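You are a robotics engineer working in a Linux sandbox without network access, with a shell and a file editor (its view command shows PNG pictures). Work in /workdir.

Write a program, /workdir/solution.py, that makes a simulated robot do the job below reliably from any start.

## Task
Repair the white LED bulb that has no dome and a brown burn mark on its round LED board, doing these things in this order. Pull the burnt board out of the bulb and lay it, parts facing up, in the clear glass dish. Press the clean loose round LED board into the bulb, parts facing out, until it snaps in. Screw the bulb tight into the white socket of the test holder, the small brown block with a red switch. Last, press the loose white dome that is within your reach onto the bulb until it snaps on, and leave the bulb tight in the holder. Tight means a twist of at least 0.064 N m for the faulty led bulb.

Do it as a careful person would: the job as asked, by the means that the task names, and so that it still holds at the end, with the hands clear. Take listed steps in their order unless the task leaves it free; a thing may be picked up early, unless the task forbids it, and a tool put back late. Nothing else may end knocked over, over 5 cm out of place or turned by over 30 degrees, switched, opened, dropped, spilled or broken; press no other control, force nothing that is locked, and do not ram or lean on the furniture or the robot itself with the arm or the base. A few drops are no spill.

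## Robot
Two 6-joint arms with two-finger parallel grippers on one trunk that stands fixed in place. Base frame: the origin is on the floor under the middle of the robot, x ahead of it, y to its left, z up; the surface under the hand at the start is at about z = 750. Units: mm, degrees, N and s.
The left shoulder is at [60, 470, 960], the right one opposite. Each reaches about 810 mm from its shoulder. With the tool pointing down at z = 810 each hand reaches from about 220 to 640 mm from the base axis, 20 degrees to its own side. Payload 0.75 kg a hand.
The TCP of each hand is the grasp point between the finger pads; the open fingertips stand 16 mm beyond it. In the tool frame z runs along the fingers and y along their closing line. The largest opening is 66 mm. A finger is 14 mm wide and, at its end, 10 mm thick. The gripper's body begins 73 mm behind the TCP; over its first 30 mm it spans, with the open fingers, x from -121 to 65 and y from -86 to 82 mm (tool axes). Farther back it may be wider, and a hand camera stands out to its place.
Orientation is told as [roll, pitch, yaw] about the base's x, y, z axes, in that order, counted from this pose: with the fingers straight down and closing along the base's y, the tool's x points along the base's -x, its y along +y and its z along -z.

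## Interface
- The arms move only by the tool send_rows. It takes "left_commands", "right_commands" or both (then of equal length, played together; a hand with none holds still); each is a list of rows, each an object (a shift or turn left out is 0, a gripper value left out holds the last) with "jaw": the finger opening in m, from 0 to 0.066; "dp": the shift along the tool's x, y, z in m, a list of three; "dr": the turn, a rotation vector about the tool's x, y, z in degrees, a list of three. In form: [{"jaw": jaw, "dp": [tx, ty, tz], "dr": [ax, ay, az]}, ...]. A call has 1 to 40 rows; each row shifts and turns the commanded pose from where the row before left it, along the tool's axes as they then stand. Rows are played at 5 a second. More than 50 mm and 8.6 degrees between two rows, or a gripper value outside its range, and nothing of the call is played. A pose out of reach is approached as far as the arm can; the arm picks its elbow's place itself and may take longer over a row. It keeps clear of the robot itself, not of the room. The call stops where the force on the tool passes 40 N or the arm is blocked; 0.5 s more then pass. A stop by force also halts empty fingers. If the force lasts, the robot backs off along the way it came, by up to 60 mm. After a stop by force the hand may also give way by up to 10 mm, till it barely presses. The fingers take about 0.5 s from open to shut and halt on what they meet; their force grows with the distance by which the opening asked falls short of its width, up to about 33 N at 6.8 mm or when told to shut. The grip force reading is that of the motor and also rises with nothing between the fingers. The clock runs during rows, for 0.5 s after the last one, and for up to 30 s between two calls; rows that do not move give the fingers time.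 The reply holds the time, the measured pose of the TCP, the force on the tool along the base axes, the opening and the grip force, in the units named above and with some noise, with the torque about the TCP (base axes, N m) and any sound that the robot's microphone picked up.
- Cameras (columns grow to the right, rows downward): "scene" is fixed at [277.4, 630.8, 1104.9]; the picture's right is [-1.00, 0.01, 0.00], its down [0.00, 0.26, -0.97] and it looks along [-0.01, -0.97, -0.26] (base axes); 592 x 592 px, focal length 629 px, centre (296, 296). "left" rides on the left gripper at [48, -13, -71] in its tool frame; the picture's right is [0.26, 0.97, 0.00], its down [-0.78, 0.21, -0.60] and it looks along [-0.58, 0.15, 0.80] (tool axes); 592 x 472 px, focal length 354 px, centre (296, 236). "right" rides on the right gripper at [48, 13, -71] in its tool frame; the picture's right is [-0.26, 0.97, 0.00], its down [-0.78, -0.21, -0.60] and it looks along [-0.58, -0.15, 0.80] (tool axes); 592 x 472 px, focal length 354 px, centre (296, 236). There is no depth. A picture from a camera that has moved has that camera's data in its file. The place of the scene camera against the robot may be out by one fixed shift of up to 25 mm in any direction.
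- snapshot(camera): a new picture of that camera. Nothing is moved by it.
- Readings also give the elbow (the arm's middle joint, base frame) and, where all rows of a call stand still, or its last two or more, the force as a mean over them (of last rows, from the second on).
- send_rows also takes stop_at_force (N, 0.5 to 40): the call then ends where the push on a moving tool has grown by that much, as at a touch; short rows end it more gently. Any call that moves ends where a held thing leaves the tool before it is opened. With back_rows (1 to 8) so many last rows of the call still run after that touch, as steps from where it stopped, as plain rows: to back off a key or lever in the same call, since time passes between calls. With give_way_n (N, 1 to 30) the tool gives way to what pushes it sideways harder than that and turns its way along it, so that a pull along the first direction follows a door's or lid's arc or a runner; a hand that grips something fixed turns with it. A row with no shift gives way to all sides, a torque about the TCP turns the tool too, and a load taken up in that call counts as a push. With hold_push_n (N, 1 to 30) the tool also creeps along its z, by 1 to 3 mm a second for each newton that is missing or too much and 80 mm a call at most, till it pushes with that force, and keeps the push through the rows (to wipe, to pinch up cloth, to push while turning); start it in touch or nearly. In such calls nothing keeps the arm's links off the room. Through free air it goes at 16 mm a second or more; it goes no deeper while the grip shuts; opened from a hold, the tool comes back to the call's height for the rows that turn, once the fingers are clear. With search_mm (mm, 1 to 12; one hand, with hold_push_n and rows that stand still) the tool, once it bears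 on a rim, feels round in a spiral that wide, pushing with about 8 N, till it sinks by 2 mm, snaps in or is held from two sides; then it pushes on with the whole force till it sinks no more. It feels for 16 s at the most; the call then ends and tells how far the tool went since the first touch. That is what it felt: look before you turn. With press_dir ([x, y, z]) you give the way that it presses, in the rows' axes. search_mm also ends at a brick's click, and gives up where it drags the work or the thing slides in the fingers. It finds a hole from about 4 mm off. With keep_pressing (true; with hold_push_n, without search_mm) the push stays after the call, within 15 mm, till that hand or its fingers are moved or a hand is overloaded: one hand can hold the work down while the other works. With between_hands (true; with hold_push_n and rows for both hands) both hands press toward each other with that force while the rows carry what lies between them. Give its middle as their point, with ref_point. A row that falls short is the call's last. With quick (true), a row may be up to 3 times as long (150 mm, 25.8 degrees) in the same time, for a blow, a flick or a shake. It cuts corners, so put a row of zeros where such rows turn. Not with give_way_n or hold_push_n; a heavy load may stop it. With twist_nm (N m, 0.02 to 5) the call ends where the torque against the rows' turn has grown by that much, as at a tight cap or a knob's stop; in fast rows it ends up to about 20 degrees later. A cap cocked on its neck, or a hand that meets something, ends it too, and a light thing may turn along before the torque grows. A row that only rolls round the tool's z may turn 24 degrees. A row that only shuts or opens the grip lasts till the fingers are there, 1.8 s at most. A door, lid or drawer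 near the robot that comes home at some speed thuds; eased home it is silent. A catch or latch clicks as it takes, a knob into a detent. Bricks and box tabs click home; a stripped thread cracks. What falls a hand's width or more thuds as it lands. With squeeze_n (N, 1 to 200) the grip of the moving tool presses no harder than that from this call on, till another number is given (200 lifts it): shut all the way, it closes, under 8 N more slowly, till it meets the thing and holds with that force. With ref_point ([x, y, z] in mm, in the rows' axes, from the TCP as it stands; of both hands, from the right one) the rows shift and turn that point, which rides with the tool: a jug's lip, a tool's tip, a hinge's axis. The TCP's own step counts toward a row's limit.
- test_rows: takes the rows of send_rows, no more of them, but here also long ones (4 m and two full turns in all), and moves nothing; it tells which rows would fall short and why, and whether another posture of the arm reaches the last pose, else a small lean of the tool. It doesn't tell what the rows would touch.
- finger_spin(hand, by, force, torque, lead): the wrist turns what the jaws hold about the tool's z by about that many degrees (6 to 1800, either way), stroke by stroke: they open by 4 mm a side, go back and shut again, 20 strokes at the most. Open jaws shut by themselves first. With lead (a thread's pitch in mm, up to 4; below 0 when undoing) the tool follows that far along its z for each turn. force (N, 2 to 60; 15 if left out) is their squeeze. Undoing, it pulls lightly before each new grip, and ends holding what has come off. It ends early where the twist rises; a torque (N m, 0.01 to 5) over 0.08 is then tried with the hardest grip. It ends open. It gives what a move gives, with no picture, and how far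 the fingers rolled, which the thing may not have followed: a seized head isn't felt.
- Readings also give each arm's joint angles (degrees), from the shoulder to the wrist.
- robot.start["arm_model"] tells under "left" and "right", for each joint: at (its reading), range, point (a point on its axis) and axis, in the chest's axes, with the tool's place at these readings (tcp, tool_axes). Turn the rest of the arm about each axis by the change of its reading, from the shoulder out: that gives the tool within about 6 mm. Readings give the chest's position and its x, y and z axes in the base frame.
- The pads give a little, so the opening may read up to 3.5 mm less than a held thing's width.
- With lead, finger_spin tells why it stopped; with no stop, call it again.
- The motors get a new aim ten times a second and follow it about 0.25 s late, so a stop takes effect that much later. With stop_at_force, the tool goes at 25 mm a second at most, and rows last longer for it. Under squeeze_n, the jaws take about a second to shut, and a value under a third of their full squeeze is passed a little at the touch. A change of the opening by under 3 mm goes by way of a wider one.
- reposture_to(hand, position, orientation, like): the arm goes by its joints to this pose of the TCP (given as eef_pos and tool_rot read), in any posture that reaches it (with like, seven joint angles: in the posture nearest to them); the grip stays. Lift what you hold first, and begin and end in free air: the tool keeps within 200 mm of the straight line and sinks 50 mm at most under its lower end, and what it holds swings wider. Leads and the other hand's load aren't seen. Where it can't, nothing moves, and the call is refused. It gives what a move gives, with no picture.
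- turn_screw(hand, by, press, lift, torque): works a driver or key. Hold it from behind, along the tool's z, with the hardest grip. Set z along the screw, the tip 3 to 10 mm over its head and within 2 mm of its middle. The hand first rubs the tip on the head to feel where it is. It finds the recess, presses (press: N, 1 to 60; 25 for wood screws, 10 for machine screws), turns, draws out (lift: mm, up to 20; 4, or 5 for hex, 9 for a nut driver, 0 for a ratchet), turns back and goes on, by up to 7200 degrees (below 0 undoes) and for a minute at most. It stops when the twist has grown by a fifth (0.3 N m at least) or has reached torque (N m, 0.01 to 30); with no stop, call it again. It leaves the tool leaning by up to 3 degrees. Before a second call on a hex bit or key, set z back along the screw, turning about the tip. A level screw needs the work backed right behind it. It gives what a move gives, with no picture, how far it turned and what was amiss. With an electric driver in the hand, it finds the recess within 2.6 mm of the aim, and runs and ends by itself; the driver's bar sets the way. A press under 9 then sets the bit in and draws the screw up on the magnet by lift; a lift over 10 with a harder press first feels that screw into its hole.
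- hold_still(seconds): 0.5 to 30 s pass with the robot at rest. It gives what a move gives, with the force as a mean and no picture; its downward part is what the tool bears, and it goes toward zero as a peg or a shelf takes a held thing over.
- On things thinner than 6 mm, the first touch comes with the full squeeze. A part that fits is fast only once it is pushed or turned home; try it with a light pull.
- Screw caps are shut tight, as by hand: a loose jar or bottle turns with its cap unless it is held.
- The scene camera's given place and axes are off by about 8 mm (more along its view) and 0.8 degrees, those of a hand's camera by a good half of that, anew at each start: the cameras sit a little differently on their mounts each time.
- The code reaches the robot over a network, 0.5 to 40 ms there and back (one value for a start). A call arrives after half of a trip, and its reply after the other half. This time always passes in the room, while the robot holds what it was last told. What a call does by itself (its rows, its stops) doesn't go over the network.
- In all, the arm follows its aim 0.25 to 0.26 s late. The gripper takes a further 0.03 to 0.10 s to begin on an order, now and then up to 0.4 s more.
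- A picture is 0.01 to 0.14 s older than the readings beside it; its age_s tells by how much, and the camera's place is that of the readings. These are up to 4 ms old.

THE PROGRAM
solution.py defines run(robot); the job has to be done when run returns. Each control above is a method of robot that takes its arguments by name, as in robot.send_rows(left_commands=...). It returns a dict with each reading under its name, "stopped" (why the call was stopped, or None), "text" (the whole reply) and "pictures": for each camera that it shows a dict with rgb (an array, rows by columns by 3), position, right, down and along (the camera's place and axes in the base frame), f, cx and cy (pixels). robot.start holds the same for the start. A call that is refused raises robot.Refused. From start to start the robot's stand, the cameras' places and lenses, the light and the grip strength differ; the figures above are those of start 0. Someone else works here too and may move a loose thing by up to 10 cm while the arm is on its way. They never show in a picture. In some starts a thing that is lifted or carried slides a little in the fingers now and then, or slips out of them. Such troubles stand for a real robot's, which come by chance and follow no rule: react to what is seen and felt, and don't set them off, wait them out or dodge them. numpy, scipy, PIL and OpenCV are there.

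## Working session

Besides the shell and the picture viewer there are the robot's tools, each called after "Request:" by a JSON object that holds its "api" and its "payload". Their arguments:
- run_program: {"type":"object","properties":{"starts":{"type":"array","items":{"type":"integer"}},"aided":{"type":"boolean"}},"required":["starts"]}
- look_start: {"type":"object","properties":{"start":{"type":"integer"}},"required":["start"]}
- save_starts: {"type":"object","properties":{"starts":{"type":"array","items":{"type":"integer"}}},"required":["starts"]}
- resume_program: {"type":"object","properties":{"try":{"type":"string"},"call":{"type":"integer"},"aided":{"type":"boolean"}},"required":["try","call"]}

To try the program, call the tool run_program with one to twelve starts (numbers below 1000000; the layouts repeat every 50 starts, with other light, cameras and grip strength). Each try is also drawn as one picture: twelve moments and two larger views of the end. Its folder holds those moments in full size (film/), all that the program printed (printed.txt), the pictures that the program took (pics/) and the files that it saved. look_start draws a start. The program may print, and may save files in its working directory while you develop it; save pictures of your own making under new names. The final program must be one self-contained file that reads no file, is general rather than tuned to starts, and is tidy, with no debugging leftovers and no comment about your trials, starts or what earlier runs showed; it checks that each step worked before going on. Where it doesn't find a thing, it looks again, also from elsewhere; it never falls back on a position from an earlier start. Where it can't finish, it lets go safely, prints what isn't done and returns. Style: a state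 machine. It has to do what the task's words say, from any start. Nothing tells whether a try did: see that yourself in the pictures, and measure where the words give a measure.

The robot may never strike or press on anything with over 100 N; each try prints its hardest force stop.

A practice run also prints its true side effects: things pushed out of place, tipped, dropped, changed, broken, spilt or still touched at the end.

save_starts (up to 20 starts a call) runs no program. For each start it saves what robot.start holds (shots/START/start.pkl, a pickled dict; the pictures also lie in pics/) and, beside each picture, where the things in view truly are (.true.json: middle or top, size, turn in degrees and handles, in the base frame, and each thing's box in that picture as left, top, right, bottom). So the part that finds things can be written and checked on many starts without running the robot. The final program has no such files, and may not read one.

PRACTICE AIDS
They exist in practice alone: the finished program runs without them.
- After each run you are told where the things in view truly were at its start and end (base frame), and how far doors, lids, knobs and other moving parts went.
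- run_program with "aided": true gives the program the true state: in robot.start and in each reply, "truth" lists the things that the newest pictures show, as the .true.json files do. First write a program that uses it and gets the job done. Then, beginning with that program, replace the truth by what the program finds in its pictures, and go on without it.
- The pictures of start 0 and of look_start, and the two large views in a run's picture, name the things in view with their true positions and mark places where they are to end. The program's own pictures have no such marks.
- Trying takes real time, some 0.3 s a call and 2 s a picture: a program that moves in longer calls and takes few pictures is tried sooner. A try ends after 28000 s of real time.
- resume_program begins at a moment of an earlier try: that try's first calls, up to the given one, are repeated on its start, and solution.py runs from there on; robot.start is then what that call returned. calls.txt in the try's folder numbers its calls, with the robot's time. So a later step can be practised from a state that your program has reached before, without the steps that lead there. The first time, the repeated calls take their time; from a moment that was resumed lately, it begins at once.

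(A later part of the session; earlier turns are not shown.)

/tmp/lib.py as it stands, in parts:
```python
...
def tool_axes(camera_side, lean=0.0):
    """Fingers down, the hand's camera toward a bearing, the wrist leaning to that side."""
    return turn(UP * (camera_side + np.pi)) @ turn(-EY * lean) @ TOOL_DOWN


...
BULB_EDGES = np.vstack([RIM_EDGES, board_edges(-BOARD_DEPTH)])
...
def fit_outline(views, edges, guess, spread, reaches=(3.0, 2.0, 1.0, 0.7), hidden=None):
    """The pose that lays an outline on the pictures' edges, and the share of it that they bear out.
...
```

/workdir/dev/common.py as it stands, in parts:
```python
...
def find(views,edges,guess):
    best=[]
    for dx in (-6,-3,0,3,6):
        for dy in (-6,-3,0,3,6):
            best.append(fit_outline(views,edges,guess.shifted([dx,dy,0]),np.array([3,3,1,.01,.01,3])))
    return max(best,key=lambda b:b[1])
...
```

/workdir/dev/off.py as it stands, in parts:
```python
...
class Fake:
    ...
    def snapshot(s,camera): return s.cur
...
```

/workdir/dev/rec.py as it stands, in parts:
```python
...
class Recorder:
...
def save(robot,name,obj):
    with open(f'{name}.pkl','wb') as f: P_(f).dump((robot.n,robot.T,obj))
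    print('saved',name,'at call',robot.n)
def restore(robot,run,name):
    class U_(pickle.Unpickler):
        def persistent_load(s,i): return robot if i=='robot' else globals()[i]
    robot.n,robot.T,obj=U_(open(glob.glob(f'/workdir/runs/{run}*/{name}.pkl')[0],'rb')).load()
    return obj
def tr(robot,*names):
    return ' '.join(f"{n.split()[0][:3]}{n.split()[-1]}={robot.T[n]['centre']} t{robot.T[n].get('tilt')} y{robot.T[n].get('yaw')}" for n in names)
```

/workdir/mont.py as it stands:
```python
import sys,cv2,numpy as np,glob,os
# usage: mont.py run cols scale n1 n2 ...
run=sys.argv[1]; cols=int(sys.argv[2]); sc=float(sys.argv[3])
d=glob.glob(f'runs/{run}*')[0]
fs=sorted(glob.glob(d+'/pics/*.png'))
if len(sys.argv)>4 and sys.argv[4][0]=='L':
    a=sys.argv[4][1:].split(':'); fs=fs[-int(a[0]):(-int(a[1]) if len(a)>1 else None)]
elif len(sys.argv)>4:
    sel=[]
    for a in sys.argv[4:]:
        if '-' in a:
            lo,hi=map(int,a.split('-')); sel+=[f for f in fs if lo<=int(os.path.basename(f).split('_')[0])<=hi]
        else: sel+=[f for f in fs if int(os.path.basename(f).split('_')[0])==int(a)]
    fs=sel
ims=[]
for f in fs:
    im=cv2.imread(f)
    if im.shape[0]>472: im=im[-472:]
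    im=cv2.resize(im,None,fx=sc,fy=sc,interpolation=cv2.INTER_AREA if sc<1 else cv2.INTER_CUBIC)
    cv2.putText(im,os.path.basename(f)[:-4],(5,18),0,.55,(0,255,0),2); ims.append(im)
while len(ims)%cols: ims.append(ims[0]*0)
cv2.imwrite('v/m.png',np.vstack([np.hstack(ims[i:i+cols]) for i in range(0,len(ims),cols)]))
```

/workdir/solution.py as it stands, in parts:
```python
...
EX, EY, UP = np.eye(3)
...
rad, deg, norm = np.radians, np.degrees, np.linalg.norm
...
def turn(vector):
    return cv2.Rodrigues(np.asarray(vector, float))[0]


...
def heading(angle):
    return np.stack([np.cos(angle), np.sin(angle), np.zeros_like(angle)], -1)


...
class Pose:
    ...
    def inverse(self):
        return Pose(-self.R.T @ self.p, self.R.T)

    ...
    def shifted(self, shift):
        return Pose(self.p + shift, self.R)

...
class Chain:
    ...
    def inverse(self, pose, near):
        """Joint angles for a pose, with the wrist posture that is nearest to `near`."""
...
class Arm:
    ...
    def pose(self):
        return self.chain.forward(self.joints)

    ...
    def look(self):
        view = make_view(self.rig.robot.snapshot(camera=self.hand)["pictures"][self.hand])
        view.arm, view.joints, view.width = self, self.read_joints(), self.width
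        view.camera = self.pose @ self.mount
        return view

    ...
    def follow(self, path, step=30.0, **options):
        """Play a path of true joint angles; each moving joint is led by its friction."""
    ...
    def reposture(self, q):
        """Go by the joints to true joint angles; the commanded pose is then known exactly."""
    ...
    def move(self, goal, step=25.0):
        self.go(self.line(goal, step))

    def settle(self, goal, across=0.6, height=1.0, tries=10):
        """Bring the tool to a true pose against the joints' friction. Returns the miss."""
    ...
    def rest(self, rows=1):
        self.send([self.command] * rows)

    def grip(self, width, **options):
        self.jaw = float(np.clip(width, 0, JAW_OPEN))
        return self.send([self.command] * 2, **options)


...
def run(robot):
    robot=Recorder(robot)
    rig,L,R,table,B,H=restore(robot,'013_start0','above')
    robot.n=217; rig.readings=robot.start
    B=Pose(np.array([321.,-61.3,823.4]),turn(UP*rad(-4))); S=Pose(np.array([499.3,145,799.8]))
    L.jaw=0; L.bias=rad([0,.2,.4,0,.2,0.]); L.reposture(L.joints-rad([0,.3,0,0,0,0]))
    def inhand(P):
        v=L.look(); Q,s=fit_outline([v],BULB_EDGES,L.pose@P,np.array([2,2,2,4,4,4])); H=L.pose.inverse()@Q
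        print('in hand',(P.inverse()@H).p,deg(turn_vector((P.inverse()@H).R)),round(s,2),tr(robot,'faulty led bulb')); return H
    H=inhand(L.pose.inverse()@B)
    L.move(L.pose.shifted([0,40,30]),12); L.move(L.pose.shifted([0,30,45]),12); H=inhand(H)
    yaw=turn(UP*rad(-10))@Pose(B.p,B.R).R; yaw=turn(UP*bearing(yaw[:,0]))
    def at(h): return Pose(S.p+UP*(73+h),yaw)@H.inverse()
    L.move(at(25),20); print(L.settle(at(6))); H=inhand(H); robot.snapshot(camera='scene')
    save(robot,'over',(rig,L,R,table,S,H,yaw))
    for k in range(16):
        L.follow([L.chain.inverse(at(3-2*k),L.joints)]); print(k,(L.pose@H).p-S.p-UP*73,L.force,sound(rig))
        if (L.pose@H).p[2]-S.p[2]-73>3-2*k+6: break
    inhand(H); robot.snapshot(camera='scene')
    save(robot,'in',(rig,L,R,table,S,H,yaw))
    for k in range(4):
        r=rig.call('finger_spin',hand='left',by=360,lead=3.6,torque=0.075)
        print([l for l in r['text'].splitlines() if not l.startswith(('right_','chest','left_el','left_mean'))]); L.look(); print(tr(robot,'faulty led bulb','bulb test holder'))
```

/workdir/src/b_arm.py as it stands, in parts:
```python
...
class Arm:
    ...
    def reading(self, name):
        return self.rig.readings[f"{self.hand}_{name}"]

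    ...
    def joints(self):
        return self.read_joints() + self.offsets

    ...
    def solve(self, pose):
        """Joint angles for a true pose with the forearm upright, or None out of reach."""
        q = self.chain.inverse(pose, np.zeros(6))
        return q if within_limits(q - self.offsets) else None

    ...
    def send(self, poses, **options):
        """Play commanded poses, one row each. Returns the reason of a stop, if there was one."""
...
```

```bash
cd /workdir; cat dev/e12.py; echo ----; cat dev/e13.py; echo ----; cat dev/e9.py; ls runs/018_start0 runs/018_start0/pics | head -60; tail -40 runs/018_start0/replies.txt
```

```text
def jr(a,q):
    m=a.chain.mirror; q=deg(q); return [q[0]*m,q[1],0,q[2],q[3]*m,q[4],q[5]*m]
def rep(a,pose):
    q=a.chain.inverse(pose,np.zeros(6)); t=a.rig.readings['clock']
    r=a.rig.call('reposture_to',hand=a.hand,position=pose.p.tolist(),orientation=Rotation.from_matrix(pose.R@TOOL_DOWN).as_euler('xyz',degrees=True).tolist(),like=jr(a,q))
    a.command=pose
    print(r['clock']-t,a.read_pose().p-pose.p,deg(a.read_joints()-q).round(2)*10,[l for l in r['text'].splitlines() if not l.startswith(('left_','right_','chest','clock'))])
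def run(robot):
    robot=Recorder(robot)
    rig,L,R,table,views=restore(robot,'010_start0','cal')
    print(L.reading('joint angles'),jr(L,L.read_joints()))
    c=L.command; print(L.read_pose().p-c.p); rep(L,c); rep(L,c)
    rep(L,Pose(np.array([320,10,900.]),tool_axes(rad(118),rad(66)))); rep(L,L.command); L.rest(); print(L.read_pose().p-L.command.p)
    rep(L,Pose(np.array([320,10,830.]),tool_axes(rad(118),rad(66))));rep(L,L.command)
    rep(L,Pose(np.array([320,10,900.]),tool_axes(rad(118),rad(66))))
    rep(L,Pose(np.array([480,140,900.]),tool_axes(rad(70),0))); L.rest(); print(L.read_pose().p-L.command.p)
    rep(L,Pose(np.array([480,140,900.]),tool_axes(rad(0),0)))
    print(robot.test_rows(left_commands=[dict(dp=[0,0,0.05])]*2)['text'])
    r=robot.test_rows(left_commands=[dict(dp=[0,0,-0.1]),dict(dp=[0,0,-0.3])]); print(r)
    try: rep(L,Pose(np.array([700,140,900.]),tool_axes(rad(0),0)))
    except Trouble as e: print(e)
----
def run(robot):
    robot=Recorder(robot)
    rig,L,R,table,views=restore(robot,'010_start0','cal')
    np.set_printoptions(precision=2)
    R.jaw=0; log=[]
    for p,side,lean in (([380,-130],-72,25),([380,-130],-150,0),([390,-30],-170,30)):
        Rm=tool_axes(rad(side),rad(lean)); g=Pose(np.r_[p,table+1+5*np.sin(rad(lean))]-Rm@TIP,Rm)
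        R.go(R.swing(g.shifted(UP*110))); R.move(g.shifted(UP*10)); R.move(g,3); R.settle(g)
        for k in range(8):
            R.send([R.command.shifted(-UP*2.5)]*2); q=R.read_joints(); e=R.chain.inverse(R.command,q)-q
            J=R.chain.jacobian(R.joints,R.pose.place(TIP))[:3]/1000
            log.append((e,J,R.force,R.reading('mean force') if 'right_mean force' in rig.readings else None))
            print(deg(e),R.force.round(1),(R.pose.place(TIP)-g.place(TIP)).round(1),R.reading('moment'))
        print('Jz',J[2]); R.move(g.shifted(UP*110))
    pickle.dump(log,open('k.pkl','wb'))
----
def run(robot):
    robot=Recorder(robot)
    rig,L,R,table,views=restore(robot,'010_start0','cal')
    B=Pose(np.r_[319.8,-54.3,table+73])
    Rm=tool_axes(rad(-72),rad(22))
    def grasp(B,h): return Pose(B.place(CAPACITOR+UP*(h-BOARD_DEPTH))-Rm@TIP,Rm)
    beta=rad(118); Rl=tool_axes(beta,rad(66))
    def hold(B,back,up): return Pose(B.p+UP*(33-73+up)+back*heading(beta)-Rl@[3.45,0,9],Rl)
    L.go(L.swing(hold(B,55,110))); L.move(hold(B,55,10)); print(L.settle(hold(B,50,0)),deg(L.joints))
    R.go(R.swing(grasp(B,45))); R.rest(); v=R.look(); L.look()
    B,s=find([v],BULB_EDGES,B); print(B.p,s)
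    L.move(hold(B,0,0),8); print(L.settle(hold(B,0,0))); R.look(); L.look(); robot.snapshot(camera='scene')
    L.grip(0); v=R.look(); L.look(); print(L.width,tr(robot,'faulty led bulb','faulty led board'))
    B,s=fit_outline([v],BULB_EDGES,B,np.array([2,2,1,3,3,3])); print(B.p,s,deg(turn_vector(B.R)))
    p=L.pose; f0=L.force; L.send([L.command.shifted(-UP*k) for k in (3,6,9,12)]); L.rest(2); print('preload',L.pose.p-p.p,L.force-f0)
    v=R.look();B,s=fit_outline([v],BULB_EDGES,B,np.array([2,2,1,3,3,3])); print(B.p,s,deg(turn_vector(B.R)),tr(robot,'faulty led bulb'))
    R.jaw=26; print(R.settle(grasp(B,20))); R.move(grasp(B,3),3); print(R.settle(grasp(B,3)),R.force)
    R.grip(0); R.look(); robot.snapshot(camera='scene')
    save(robot,'grip',(rig,L,R,table,B))
    p0=R.pose; l0=L.pose
    for k in range(16):
        R.send([R.command.shifted(UP*2.5)]); print(k,R.pose.p-p0.p,R.force,R.width,L.pose.p-l0.p,L.force,sound(rig))
    R.look(); L.look(); robot.snapshot(camera='scene'); print(tr(robot,'faulty led bulb','faulty led board'))
    save(robot,'pulled',(rig,L,R,table,B))
runs/018_start0:
calls.txt
film
film.png
in.pkl
over.pkl
pics
printed.txt
replies.txt
solution.py

runs/018_start0/pics:
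255_left.json
255_left.png
259_left.json
259_left.png
271_left.json
271_left.png
272_scene.json
272_scene.png
281_left.json
281_left.png
282_scene.json
282_scene.png
285_left.json
285_left.png
287_left.json
287_left.png
289_left.json
289_left.png
291_left.json
291_left.png
right_mean force: [2.52, -0.37, 2.37]
right_moment: [-0.12, 0.29, 0.08]
right_width: 65.4
right_grip_force: 0.0
right_joint angles: [21.7, -23.4, 0.0, 124.1, 2.2, 76.7, 21.4]
right_elbow: [0.7, -492.2, 1258.2]
chest position: [0.0, 0.0, 960.0]
chest axes: [[1.0, 0.0, 0.0], [0.0, 1.0, 0.0], [0.0, 0.0, 1.0]]
fingers rolled: 0.0
strokes: 0
stopped: the jaws are shut, and hold nothing
#251 snapshot {'camera': 'left'}
taken
#252 finger_spin {'hand': 'left', 'by': 360, 'lead': 3.6, 'torque': 0.075}
clock: 273.4
left_eef_pos: [500.1, 144.1, 911.8]
left_tool_rot: [-13.0, 8.2, -143.8]
left_ft_force: [15.0, -12.9, 1.3]
left_mean force: [16.25, -13.63, 1.31]
left_moment: [0.1, 0.21, 0.04]
left_width: 0.0
left_grip_force: 19.7
left_joint angles: [40.4, 57.7, 0.0, 25.7, -11.3, 107.2, -104.8]
left_elbow: [276.9, 283.5, 1069.1]
right_eef_pos: [279.8, -374.5, 1004.0]
right_tool_rot: [2.9, -1.7, -0.2]
right_ft_force: [1.9, -0.7, 2.3]
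right_mean force: [2.23, -0.39, 1.92]
right_moment: [-0.08, 0.25, 0.07]
right_width: 65.4
right_grip_force: 0.2
right_joint angles: [21.7, -23.4, 0.0, 124.1, 2.2, 76.7, 21.4]
right_elbow: [0.7, -492.2, 1258.2]
chest position: [0.0, 0.0, 960.0]
chest axes: [[1.0, 0.0, 0.0], [0.0, 1.0, 0.0], [0.0, 0.0, 1.0]]
fingers rolled: 0.0
strokes: 0
stopped: the jaws are shut, and hold nothing
#253 snapshot {'camera': 'left'}
taken
```

View /workdir/start0/pics/000_scene.png

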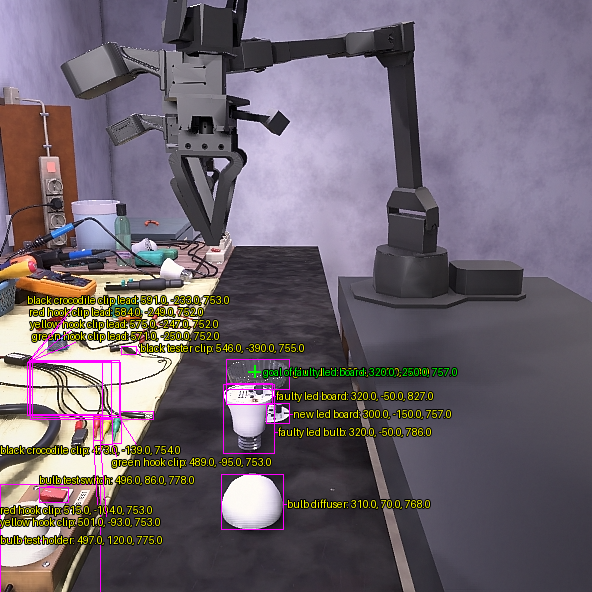

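View /workdir/start0/pics/000_left.png

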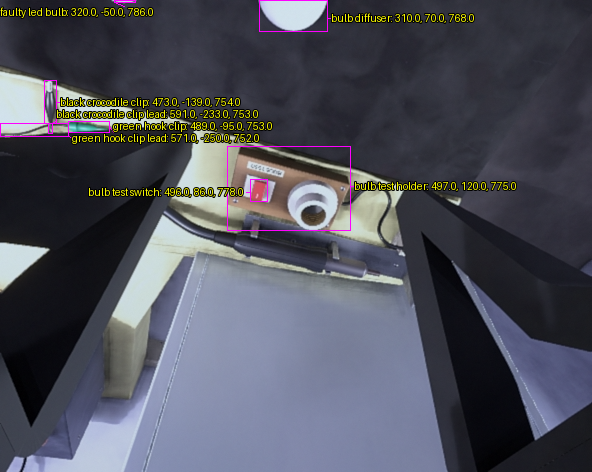

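```bash
cd /workdir; cat runs/018_start0/printed.txt | cut -c1-260 | head -40; python3 mont.py 018 3 0.75 255 259 271 272 281 282; cat runs/017_start0/printed.txt | cut -c1-260; tail -25 runs/017_start0/solution.py
```

```text
in hand [-2.5 -0.5  0.1] [ 0.3 -1.1 -0.8] 0.85 faubulb=[320.0, -57.0, 787.0] t1 y-91.0
in hand [ 0.1 -0.9 -1.6] [-13.3  -4.1   0.6] 0.53 faubulb=[313.0, 16.0, 820.0] t18 y-91.0
[0.9 0.4 3.3]
in hand [0. 0. 1.] [-1.2  4.3 -1.4] 0.54 faubulb=[496.0, 144.0, 843.0] t9 y-100.0
saved over at call 235
0 [ 0.1 -1.2  1.7] [ 24.9 -19.6  -1.5] []
1 [ 0.4 -0.8 -0.2] [ 23.8 -20.3  -1.6] []
2 [ 0.1 -0.6 -0.7] [ 23.  -19.4   0.1] []
3 [ 1.  -0.6 -1. ] [ 20.8 -17.7   0.1] []
4 [ 0.9 -1.2 -1.9] [ 20.7 -18.1  -0.4] []
5 [ 0.9 -0.7 -4.2] [ 11.9 -10.1   9.2] []
6 [ 1.  -0.7 -4.1] [-7.5  6.5  6.3] []
7 [ 1.  -0.7 -4.1] [-2.6  2.6  9.2] []
in hand [0.  0.  0.2] [-0.6  0.5 -0.2] 0.51 faubulb=[501.0, 144.0, 835.0] t11 y-100.0
saved in at call 245
['clock: 264.5', 'left_eef_pos: [500.5, 142.6, 911.7]', 'left_tool_rot: [-13.4, 8.4, -143.8]', 'left_ft_force: [12.7, -11.9, -0.1]', 'left_moment: [0.18, 0.3, 0.04]', 'left_width: 65.9', 'left_grip_force: 0.1', 'left_joint angles: [40.6, 59.7, 0.0, 21.9, -11.7
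faubulb=[403.0, 201.0, 770.0] t76 y136.0 bulholder=[497.0, 120.0, 775.0] t0 y-90.0
['clock: 269.3', 'left_eef_pos: [500.1, 144.0, 911.4]', 'left_tool_rot: [-13.0, 8.2, -143.8]', 'left_ft_force: [18.2, -16.3, 2.1]', 'left_moment: [0.18, 0.27, 0.08]', 'left_width: 0.0', 'left_grip_force: 19.5', 'left_joint angles: [40.4, 57.8, 0.0, 25.6, -11.3
faubulb=[403.0, 201.0, 770.0] t76 y136.0 bulholder=[497.0, 120.0, 775.0] t0 y-90.0
['clock: 271.4', 'left_eef_pos: [500.1, 144.1, 911.6]', 'left_tool_rot: [-13.0, 8.2, -143.8]', 'left_ft_force: [17.4, -14.5, 1.2]', 'left_moment: [0.12, 0.26, 0.02]', 'left_width: 0.0', 'left_grip_force: 20.4', 'left_joint angles: [40.4, 57.7, 0.0, 25.7, -11.3
faubulb=[403.0, 201.0, 770.0] t76 y136.0 bulholder=[497.0, 120.0, 775.0] t0 y-90.0
['clock: 273.4', 'left_eef_pos: [500.1, 144.1, 911.8]', 'left_tool_rot: [-13.0, 8.2, -143.8]', 'left_ft_force: [15.0, -12.9, 1.3]', 'left_moment: [0.1, 0.21, 0.04]', 'left_width: 0.0', 'left_grip_force: 19.7', 'left_joint angles: [40.4, 57.7, 0.0, 25.7, -11.3,
faubulb=[403.0, 201.0, 770.0] t76 y136.0 bulholder=[497.0, 120.0, 775.0] t0 y-90.0
[-0.4 -0.2  0.1]
[499.3 145.  799.8] 0.8
[321.  -61.3 823.4] 0.9571428571428572 faubulb=[321.0, -57.0, 786.0] t0 y-91.0
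[ 1.  -1.5  3.8]
[0.9 0.  3.6]
56.7 []
in hand [-1.7 -0.6 -0.1] [ 1.  -0.9 -0.4] 0.83 faubulb=[320.0, -57.0, 786.0] t2 y-91.0
Traceback (most recent call last):
  File "solution.py", line 689, in run
    L.move(L.pose.shifted(UP*75),12); H=inhand(H)
    ~~~~~~^^^^^^^^^^^^^^^^^^^^^^^^^^
  File "solution.py", line 307, in move
    self.go(self.line(goal, step))
            ~~~~~~~~~^^^^^^^^^^^^
  File "solution.py", line 281, in line
    raise Trouble(f"the {self.hand} hand cannot reach its goal")
<run_path>.Trouble: the left hand cannot reach its goal
    robot.n=182; rig.readings=robot.start
    B=Pose(np.array([320.6,-62.1,822.8]),turn(UP*rad(-4)))
    L.bias=rad([0,.2,.4,0,.2,0.]); L.reposture(L.joints-rad([0,.3,0,0,0,0])); p=L.pose
    L.grip(66); print(L.pose.p-p.p); L.move(L.pose.shifted(heading(rad(118))*40+UP*25),8); L.move(L.pose.shifted(UP*100))
    S=Pose(np.array([498.9,144.3,table+50]))
    Rs=tool_axes(rad(70),0)
    L.reposture(L.solve(Pose(S.p+UP*110,Rs))); L.move(Pose(S.p+UP*50,Rs)); L.rest(); v=L.look(); S,s=find([v],SOCKET_EDGES,S); print(S.p,s)
    L.move(Pose(S.p+UP*90,Rs))
    Rb=tool_axes(rad(100),0)
    L.go(L.swing(Pose(B.p+UP*55,Rb))); L.rest(); v=L.look(); B,s=find([v],BULB_EDGES,B); print(B.p,s,tr(robot,'faulty led bulb'))
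    print(L.settle(Pose(B.p+UP*24,Rb))); L.move(Pose(B.p+UP*4,Rb),3); print(L.settle(Pose(B.p+UP*4,Rb))); L.grip(0); print(L.width,sound(rig))
    def inhand(P):
        v=L.look(); Q,s=fit_outline([v],BULB_EDGES,L.pose@P,np.array([2,2,2,4,4,4])); H=L.pose.inverse()@Q
        print('in hand',(P.inverse()@H).p,deg(turn_vector((P.inverse()@H).R)),round(s,2),tr(robot,'faulty led bulb')); return H
    H=inhand(L.pose.inverse()@B)
    L.move(L.pose.shifted(UP*75),12); H=inhand(H)
    yaw=turn(UP*rad(-30))@Pose(B.p,B.R).R; yaw=turn(UP*bearing(yaw[:,0]))
    def at(h): return Pose(S.p+UP*(73+h),yaw)@H.inverse()
    L.move(at(25),20); print(L.settle(at(6))); H=inhand(H); robot.snapshot(camera='scene')
    save(robot,'over',(rig,L,R,table,S,H,yaw))
    for k in range(16):
        L.follow([L.chain.inverse(at(3-2*k),L.joints)]); print(k,(L.pose@H).p-S.p-UP*73,L.force,sound(rig))
        if (L.pose@H).p[2]-S.p[2]-73>3-2*k+6: break
    inhand(H); robot.snapshot(camera='scene')
    save(robot,'in',(rig,L,R,table,S,H,yaw))
```

View /workdir/v/m.png

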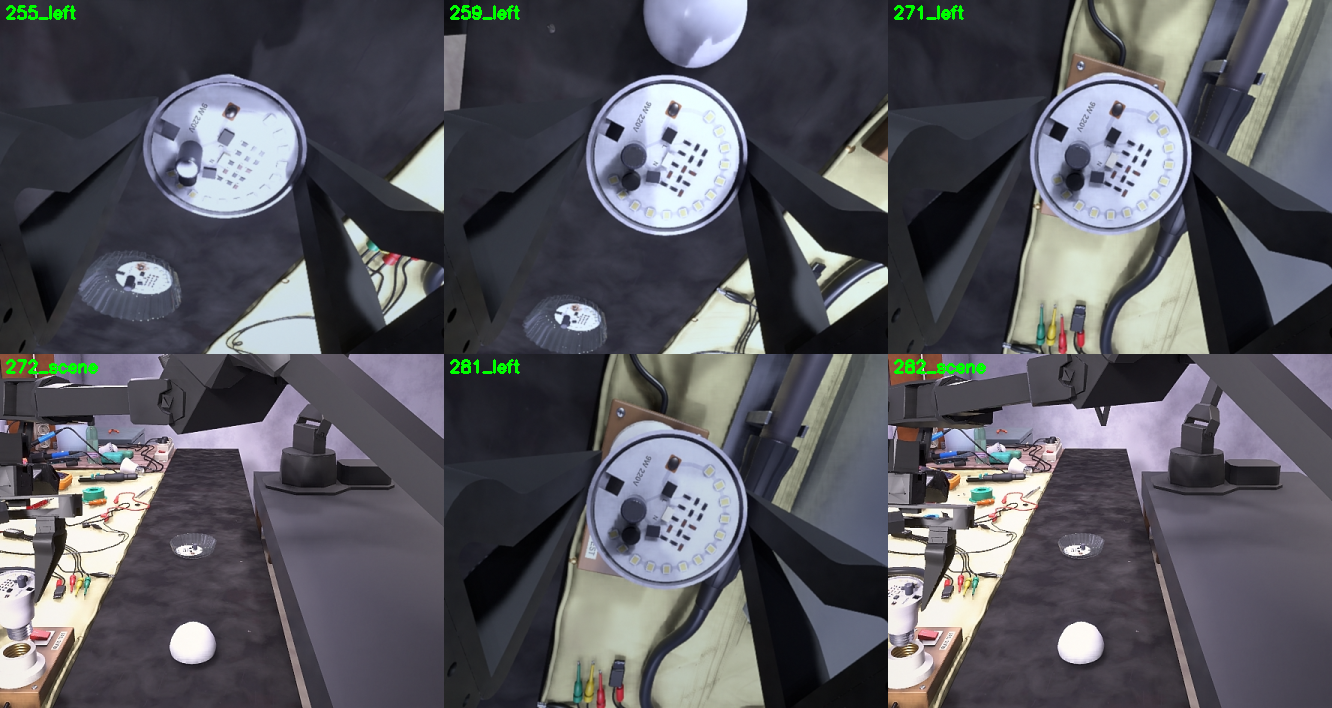

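```bash
cd /workdir; cat > dev/e14.py <<'EOF'
def run(robot):
    robot=Recorder(robot)
    rig,L,R,table,B,H=restore(robot,'013_start0','above')
    robot.n=182; rig.readings=robot.start
    print('hand',L.chain.hand,L.chain.upper,L.chain.fore)
    B=Pose(np.array([320.6,-62.1,822.8]),turn(UP*rad(-4))); S=Pose(np.array([499.3,145,799.8]))
    H=L.pose.inverse()@B; L.look(); print(H.p,tr(robot,'faulty led bulb'))
    L.jaw=0; L.bias=rad([0,.2,.4,0,.2,0.]); L.reposture(L.joints-rad([0,.3,0,0,0,0]))
    L.move(L.pose.shifted(UP*90),12); L.look(); print((L.pose@H).p,tr(robot,'faulty led bulb'))
    yaw=turn(UP*rad(10))@B.R
    def at(h): return Pose(S.p+UP*(73+h),yaw)@H.inverse()
    L.move(at(35),25); L.rest(); L.look(); print(L.settle(at(6)),deg(L.joints)); L.look(); robot.snapshot(camera='scene');print((L.pose@H).p,tr(robot,'faulty led bulb'))
    save(robot,'over',(rig,L,R,table,S,H,yaw))
    for k in range(16):
        L.follow([L.chain.inverse(at(3-2*k),L.joints)]); print(k,(L.pose@H).p-S.p-UP*73,round((L.pose@H).tilt,1),L.force,[l for l in rig.readings['text'].splitlines() if 'heard' in l])
        if (L.pose@H).p[2]-S.p[2]-73>3-2*k+5: break
    L.look(); robot.snapshot(camera='scene'); print(tr(robot,'faulty led bulb'))
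    save(robot,'in',(rig,L,R,table,S,H,yaw))
    L.grip(66); L.look(); print(tr(robot,'faulty led bulb'))
    L.move(L.pose.shifted(heading(rad(128))*50+UP*22),8); L.look(); robot.snapshot(camera='scene'); print(tr(robot,'faulty led bulb'))
    print(robot.T['faulty led bulb'],robot.T['bulb test holder'])
    save(robot,'free',(rig,L,R,table,S,H,yaw))
EOF
cat > mk.sh <<'EOF'
#!/bin/bash
cat /workdir/src/[a-d]_*.py /workdir/dev/rec.py /workdir/dev/common.py /workdir/dev/$1.py > /workdir/solution.py
EOF
chmod +x mk.sh; ./mk.sh e14; cat runs/014_start0/calls.txt | tail -5
```

```text
182 183.0 s send_rows
183 184.2 s send_rows
184 186.1 s send_rows
185 187.5 s send_rows
186 188.9 s send_rows
```

Request:
{"api": "resume_program", "payload": {"try": "014_start0", "call": 182, "aided": true}}

```text
start 0: the program ran to its end; ended at 213 s after 42 calls; force stops 0; side effects: none; picture: runs/019_start0/film.png
truly, at the start (base frame, mm): faulty led bulb middle [320.0, -50.0, 786.0], turned -90.0 degrees; faulty led board middle [320.0, -50.0, 827.0], turned -90.0 degrees; glass dish middle [320.0, -250.0, 763.0], turned -90.0 degrees; bulb test holder middle [497.0, 120.0, 775.0], turned -90.0 degrees; bulb diffuser middle [310.0, 70.0, 768.0], turned -90.0 degrees; black crocodile clip middle [473.0, -139.0, 754.0], turned 176.0 degrees; new led board middle [300.0, -150.0, 757.0], turned -90.0 degrees; green hook clip lead middle [571.0, -250.0, 752.0]; green hook clip middle [489.0, -95.0, 753.0], turned 99.0 degrees; yellow hook clip lead middle [575.0, -247.0, 752.0]; bulb test switch middle [496.0, 86.0, 778.0], turned to -12.0 degrees (shut -12.0, open 12.0); red hook clip middle [515.0, -104.0, 753.0], turned 103.0 degrees; yellow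 hook clip middle [501.0, -93.0, 753.0], turned 96.0 degrees; red hook clip lead middle [584.0, -249.0, 752.0]; black tester clip middle [546.0, -390.0, 755.0], turned -56.0 degrees; black crocodile clip lead middle [591.0, -233.0, 753.0]
truly, at the end (base frame, mm): faulty led bulb middle [497.0, 150.0, 818.0], turned -82.0 degrees; faulty led board middle [329.0, -249.0, 761.0], turned -89.0 degrees; glass dish middle [320.0, -250.0, 763.0], turned -90.0 degrees; bulb test holder middle [497.0, 120.0, 775.0], turned -90.0 degrees; new led board middle [497.0, 150.0, 858.0], turned -85.0 degrees; bulb test holder cord middle [491.0, 229.0, 767.0]; bulb test switch middle [496.0, 86.0, 778.0], turned to -12.0 degrees (shut -12.0, open 12.0); hot air wand middle [574.0, 160.0, 780.0], turned 90.0 degrees; bulb diffuser middle [310.0, 70.0, 768.0], turned -90.0 degrees; usb lead socket middle [527.0, -76.0, 754.0], turned 95.0 degrees; yellow hook clip middle [501.0, -93.0, 753.0], turned 96.0 degrees; green hook clip middle [489.0, -95.0, 753.0], turned 99.0 degrees; red lead plug middle [537.0, -105.0, 754.0], turned 104.0 degrees; red hook clip middle [515.0, -104.0, 753.0], turned 103.0 degrees; hot air hose middle [636.0, -91.0, 765.0]; black crocodile clip middle [473.0, -139.0, 754.0], turned 176.0 degrees
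truly, parts that move: bulb test switch turns from -12 (shut) to 12 (open) degrees: -12 at the start, -12 to -12 on the way, -12 at the end
hand 199.72228218203395 305.8016841026223 300.0199660022646
[-34.7  -0.   -6.2] faubulb=[321.0, -57.0, 786.0] t1 y-91.0
[318.5 -55.3 889.5] faubulb=[318.0, -49.0, 853.0] t3 y-91.0
[ 0.5  1.2 -0.2] [-28.4  44.4 105.2  35.1 -41.3 -18.3]
[498.7 143.6 879. ] faubulb=[496.0, 150.0, 845.0] t1 y-81.0
saved over at call 201
0 [0.2 0.9 1.6] 0.2 [-1.  -0.3  5.4] []
1 [ 0.6  0.8 -1.1] 0.2 [-8.5  5.8  6.9] []
2 [ 0.1 -0.1 -2.1] 0.2 [-9.1  4.5  6.9] []
3 [-0.5 -0.1 -3.5] 0.2 [ 1.9 -1.2  5.1] []
4 [ 0.4  0.6 -6.1] 0.4 [-6.3  4.4  6.2] []
5 [ 0.5  0.6 -6.6] 0.5 [-4.2  2.6  7.2] []
6 [ 0.4  1.  -8.9] 0.5 [-7.   4.3  6.9] []
7 [  0.3   1.1 -11. ] 0.5 [-6.9  3.5  6.9] []
8 [  0.2   0.8 -13.3] 0.6 [-7.5  5.   7.4] []
9 [  0.4   1.1 -14.3] 0.6 [-8.4  4.3  6.5] []
10 [  0.1   0.9 -16.9] 0.6 [-8.7  4.1  7.3] []
11 [  0.3   0.8 -18.9] 0.6 [-9.   3.5  6.6] []
12 [  0.4  -0.4 -20.3] 0.6 [-5.2  2.8  6.1] []
13 [  0.2  -0.3 -20.4] 0.4 [-8.3  1.3  8.7] []
14 [  0.5  -0.4 -20.5] 0.5 [-17.    9.3  14.5] []
15 [  0.4  -0.3 -20.7] 0.6 [-18.4  12.5  16.7] []
faubulb=[497.0, 150.0, 818.0] t0 y-82.0
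saved in at call 219
faubulb=[497.0, 150.0, 818.0] t0 y-82.0
faubulb=[497.0, 150.0, 818.0] t0 y-82.0
{'name': 'faulty led bulb', 'centre': [497.0, 150.0, 818.0], 'size': [58.0, 57.0, 73.0], 'yaw': -82.0, 'tilt': 0, 'foot_top_z': [781.0, 854.0]} {'name': 'bulb test holder', 'centre': [497.0, 120.0, 775.0], 'size': [129.0, 68.0, 50.0], 'yaw': -90.0, 'tilt': 0, 'foot_top_z': [750.0, 800.0]}
saved free at call 224
```

```bash
cd /workdir; python3 mont.py 019 3 0.75 L12
```

```text
(no output)
```

View /workdir/v/m.png

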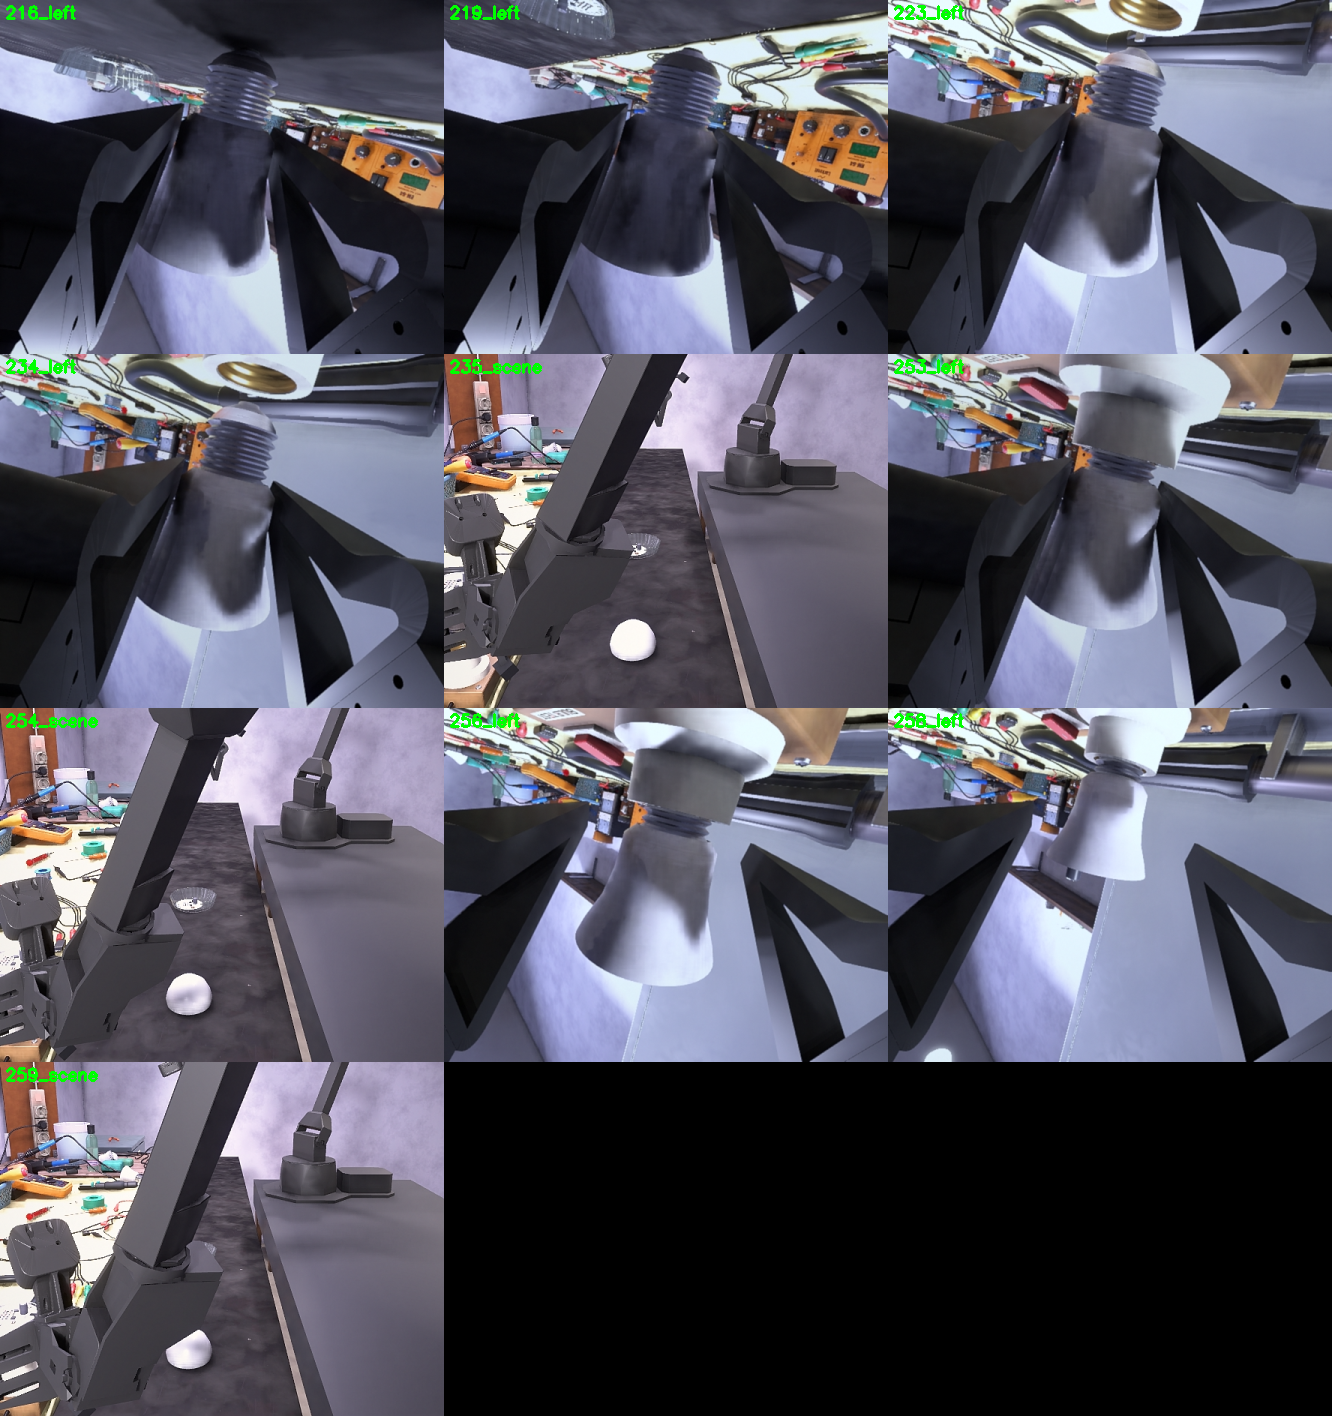

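```bash
cd /workdir; cat > dev/e15.py <<'EOF'
def heard(rig): return [l for l in rig.readings['text'].splitlines() if 'heard' in l or 'stopped' in l]
def run(robot):
    robot=Recorder(robot)
    rig,L,R,table,S,H,yaw=restore(robot,'019_start0','free')
    B=Pose(S.p+UP*54,yaw)
    L.move(L.pose.shifted(UP*90))
    Rs=tool_axes(rad(130),0)
    L.reposture(L.solve(Pose(B.p+UP*70+heading(rad(130))*20,Rs))); L.move(Pose(B.p+UP*45,Rs)); L.rest(); v=L.look(); B,s=find([v],BULB_EDGES,B); B,s=fit_outline([v],BULB_EDGES,B,np.array([2,2,2,.1,.1,3]));print(B.p,s)
    print(L.settle(Pose(B.p+UP*24,Rs))); L.move(Pose(B.p+UP*0,Rs),3); print(L.settle(Pose(B.p+UP*0,Rs)),deg(L.joints)); L.look()
    save(robot,'top',(rig,L,R,table,S,B))
    np.set_printoptions(precision=3)
    def show():
        robot.snapshot(camera='left'); b=robot.T['faulty led bulb'];h=robot.T['bulb test holder']
        print(round(deg(L.joints[5]),1),b['yaw'],b['foot_top_z'],b['tilt'],h['yaw'],h['centre'],L.reading('moment'),L.force,L.width,L.reading('grip_force'),heard(rig))
    for stroke in range(4):
        L.grip(0,squeeze_n=8); show()
        for k in range(5):
            L.send([L.command@Pose(np.zeros(3),turn(UP*rad(7.5*(j+1)))) for j in range(4)]); show()
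        L.grip(66); show()
        L.send([L.command@Pose(np.zeros(3),turn(-UP*rad(15*(j+1)))) for j in range(10)]); show()
        save(robot,f's{stroke}',(rig,L,R,table,S,B))
EOF
./mk.sh e15
```

```text
(no output)
```

Request:
{"api": "resume_program", "payload": {"try": "019_start0", "call": 224, "aided": true}}

```text
start 0: the program ran to its end; ended at 280 s after 79 calls; force stops 0; side effects: none; picture: runs/020_start0/film.png
truly, at the start (base frame, mm): faulty led bulb middle [320.0, -50.0, 786.0], turned -90.0 degrees; faulty led board middle [320.0, -50.0, 827.0], turned -90.0 degrees; glass dish middle [320.0, -250.0, 763.0], turned -90.0 degrees; bulb test holder middle [497.0, 120.0, 775.0], turned -90.0 degrees; bulb diffuser middle [310.0, 70.0, 768.0], turned -90.0 degrees; black crocodile clip middle [473.0, -139.0, 754.0], turned 176.0 degrees; new led board middle [300.0, -150.0, 757.0], turned -90.0 degrees; green hook clip lead middle [571.0, -250.0, 752.0]; green hook clip middle [489.0, -95.0, 753.0], turned 99.0 degrees; yellow hook clip lead middle [575.0, -247.0, 752.0]; bulb test switch middle [496.0, 86.0, 778.0], turned to -12.0 degrees (shut -12.0, open 12.0); red hook clip middle [515.0, -104.0, 753.0], turned 103.0 degrees; yellow hook clip middle [501.0, -93.0, 753.0], turned 96.0 degrees; red hook clip lead middle [584.0, -249.0, 752.0]; black tester clip middle [546.0, -390.0, 755.0], turned -56.0 degrees; black crocodile clip lead middle [591.0, -233.0, 753.0]
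truly, at the end (base frame, mm): faulty led bulb middle [497.0, 150.0, 812.0], turned 99.0 degrees; faulty led board middle [329.0, -249.0, 761.0], turned -89.0 degrees; glass dish middle [320.0, -250.0, 763.0], turned -90.0 degrees; bulb test holder middle [497.0, 120.0, 775.0], turned -90.0 degrees; new led board middle [497.0, 150.0, 853.0], turned 96.0 degrees; bulb test switch middle [496.0, 86.0, 778.0], turned to -12.0 degrees (shut -12.0, open 12.0); hot air wand middle [574.0, 160.0, 780.0], turned 90.0 degrees; bulb test holder cord middle [491.0, 229.0, 767.0]; bulb diffuser middle [310.0, 70.0, 768.0], turned -90.0 degrees; usb lead socket middle [527.0, -76.0, 754.0], turned 95.0 degrees; yellow hook clip middle [501.0, -93.0, 753.0], turned 96.0 degrees; green hook clip middle [489.0, -95.0, 753.0], turned 99.0 degrees; red hook clip middle [515.0, -104.0, 753.0], turned 103.0 degrees; hot air hose middle [636.0, -91.0, 765.0]; black crocodile clip middle [473.0, -139.0, 754.0], turned 176.0 degrees; red tester clip middle [534.0, -448.0, 755.0], turned -98.0 degrees
truly, parts that move: bulb test switch turns from -12 (shut) to 12 (open) degrees: -12 at the start, -12 to -12 on the way, -12 at the end
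.9 []
43.0 106.0 [780.0, 853.0] 0 -90.0 [497.0, 120.0, 775.0] [-0.1, 0.09, 0.09] [-10.7   9.8  -0.3] 56.6 7.5 []
73.0 76.0 [779.0, 852.0] 0 -90.0 [497.0, 120.0, 775.0] [-0.17, -0.07, 0.05] [-13.4  13.3  -0.5] 56.6 7.0 []
102.8 41.0 [779.0, 852.0] 0 -90.0 [497.0, 120.0, 775.0] [0.22, 0.16, -0.01] [-2.5  2.6 -0.9] 56.2 5.3 []
133.1 11.0 [779.0, 852.0] 0 -90.0 [497.0, 120.0, 775.0] [-0.13, -0.38, 0.01] [-14.8  12.8   0.1] 56.3 4.7 []
162.9 -19.0 [778.0, 851.0] 0 -90.0 [497.0, 120.0, 775.0] [0.15, 0.34, 0.08] [0.  0.7 3.3] 56.3 5.6 []
163.4 -19.0 [778.0, 851.0] 0 -90.0 [497.0, 120.0, 775.0] [0.26, 0.19, 0.0] [0.9 0.1 1.7] 65.9 0.0 []
14.0 -19.0 [778.0, 851.0] 0 -90.0 [497.0, 120.0, 775.0] [0.02, -0.12, -0.03] [-1.2  1.5  1.1] 65.9 0.2 []
saved s1 at call 271
13.4 -19.0 [778.0, 851.0] 0 -90.0 [497.0, 120.0, 775.0] [0.07, 0.2, -0.03] [ 3.3 -0.1  1.6] 56.7 6.7 []
42.8 -49.0 [778.0, 851.0] 0 -90.0 [497.0, 120.0, 775.0] [-0.3, -0.18, 0.1] [-13.8  11.9  -0.1] 56.7 6.7 []
72.9 -79.0 [778.0, 851.0] 0 -90.0 [497.0, 120.0, 775.0] [-0.11, -0.01, 0.08] [-11.5  11.    0.3] 56.5 6.9 []
103.1 -114.0 [777.0, 851.0] 0 -90.0 [497.0, 120.0, 775.0] [0.21, 0.08, -0.01] [-0.9  2.5  0.1] 55.8 5.9 []
133.0 -144.0 [777.0, 850.0] 0 -90.0 [497.0, 120.0, 775.0] [0.19, 0.35, 0.04] [ 6.2 -2.8  2.3] 55.8 5.4 []
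163.1 -174.0 [777.0, 850.0] 0 -90.0 [497.0, 120.0, 775.0] [-0.08, 0.07, 0.07] [ 4.6 -1.   1.1] 55.8 4.9 []
163.5 -174.0 [777.0, 850.0] 0 -90.0 [497.0, 120.0, 775.0] [0.21, 0.08, 0.02] [ 8.3 -7.   1.7] 66.3 0.1 []
14.1 -174.0 [777.0, 850.0] 0 -90.0 [497.0, 120.0, 775.0] [-0.13, -0.28, -0.06] [-10.2   9.   -1.8] 66.3 0.1 []
saved s2 at call 287
13.4 -173.0 [777.0, 850.0] 0 -90.0 [497.0, 120.0, 775.0] [-0.14, -0.28, -0.04] [-9.3  9.  -0.3] 56.3 6.5 []
42.9 157.0 [777.0, 850.0] 0 -90.0 [497.0, 120.0, 775.0] [0.16, 0.29, 0.06] [13.1 -5.9  2. ] 56.3 6.2 []
72.9 127.0 [776.0, 849.0] 0 -90.0 [497.0, 120.0, 775.0] [0.23, 0.48, 0.06] [2.1 1.2 0.5] 56.3 6.9 []
102.2 99.0 [776.0, 849.0] 0 -90.0 [497.0, 120.0, 775.0] [0.11, 0.02, 0.26] [-2.   2.1  0.5] 56.9 8.0 []
132.7 99.0 [776.0, 849.0] 0 -90.0 [497.0, 120.0, 775.0] [0.16, 0.33, 0.27] [13.7 -8.9  3.2] 57.2 7.6 []
161.9 99.0 [776.0, 849.0] 0 -90.0 [497.0, 120.0, 775.0] [-0.1, -0.44, 0.52] [-2.1  0.   4.6] 56.6 8.1 []
163.7 99.0 [776.0, 849.0] 0 -90.0 [497.0, 120.0, 775.0] [0.13, 0.36, 0.05] [-1.7  1.2  0.5] 66.2 0.1 []
14.1 99.0 [776.0, 849.0] 0 -90.0 [497.0, 120.0, 775.0] [-0.04, -0.23, -0.01] [-9.5  7.1 -0.6] 66.2 0.0 []
saved s3 at call 303
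```

```bash
cd /workdir; head -16 runs/020_start0/printed.txt; python3 mont.py 020 3 0.75 L6
```

```text
[500.1 144.4 852.9] 0.9464285714285714
[-0.1  0.2  0.1]
[ 0.1  0.5 -0.4] [-36.5  56.9  47.3  -0.2  75.6  13.6]
saved top at call 239
13.5 -81.0 [781.0, 854.0] 0 -90.0 [497.0, 120.0, 775.0] [0.04, 0.2, -0.05] [ 2.5 -0.1  6.5] 57.0 7.2 []
43.0 -111.0 [781.0, 854.0] 0 -90.0 [497.0, 120.0, 775.0] [0.19, 0.28, 0.07] [ 4.4 -0.9  5.9] 56.9 7.3 []
73.1 -138.0 [781.0, 854.0] 0 -90.0 [497.0, 120.0, 775.0] [-0.29, -0.22, 0.01] [-12.9  10.4   0.7] 56.4 7.1 []
103.0 -166.0 [780.0, 854.0] 0 -90.0 [497.0, 120.0, 775.0] [-0.01, 0.11, 0.08] [-1.7  3.3  0.8] 55.9 5.7 []
133.0 164.0 [780.0, 853.0] 0 -90.0 [497.0, 120.0, 775.0] [-0.18, -0.05, 0.07] [-5.1  4.8  0.4] 55.9 5.5 []
163.2 135.0 [780.0, 853.0] 0 -90.0 [497.0, 120.0, 775.0] [-0.2, -0.26, 0.04] [-6.7  5.4  0.3] 56.2 5.3 []
163.3 135.0 [780.0, 853.0] 0 -90.0 [497.0, 120.0, 775.0] [-0.13, -0.31, -0.01] [-11.3   7.7  -0.6] 66.3 0.1 []
14.1 135.0 [780.0, 853.0] 0 -90.0 [497.0, 120.0, 775.0] [0.01, 0.19, 0.02] [ 7.9 -5.3  2.4] 66.3 0.0 []
saved s0 at call 255
13.4 136.0 [780.0, 853.0] 0 -90.0 [497.0, 120.0, 775.0] [-0.02, -0.2, -0.01] [-4.1  5.3  1.7] 56.6 6.9 []
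43.0 106.0 [780.0, 853.0] 0 -90.0 [497.0, 120.0, 775.0] [-0.1, 0.09, 0.09] [-10.7   9.8  -0.3] 56.6 7.5 []
73.0 76.0 [779.0, 852.0] 0 -90.0 [497.0, 120.0, 775.0] [-0.17, -0.07, 0.05] [-13.4  13.3  -0.5] 56.6 7.0 []
```

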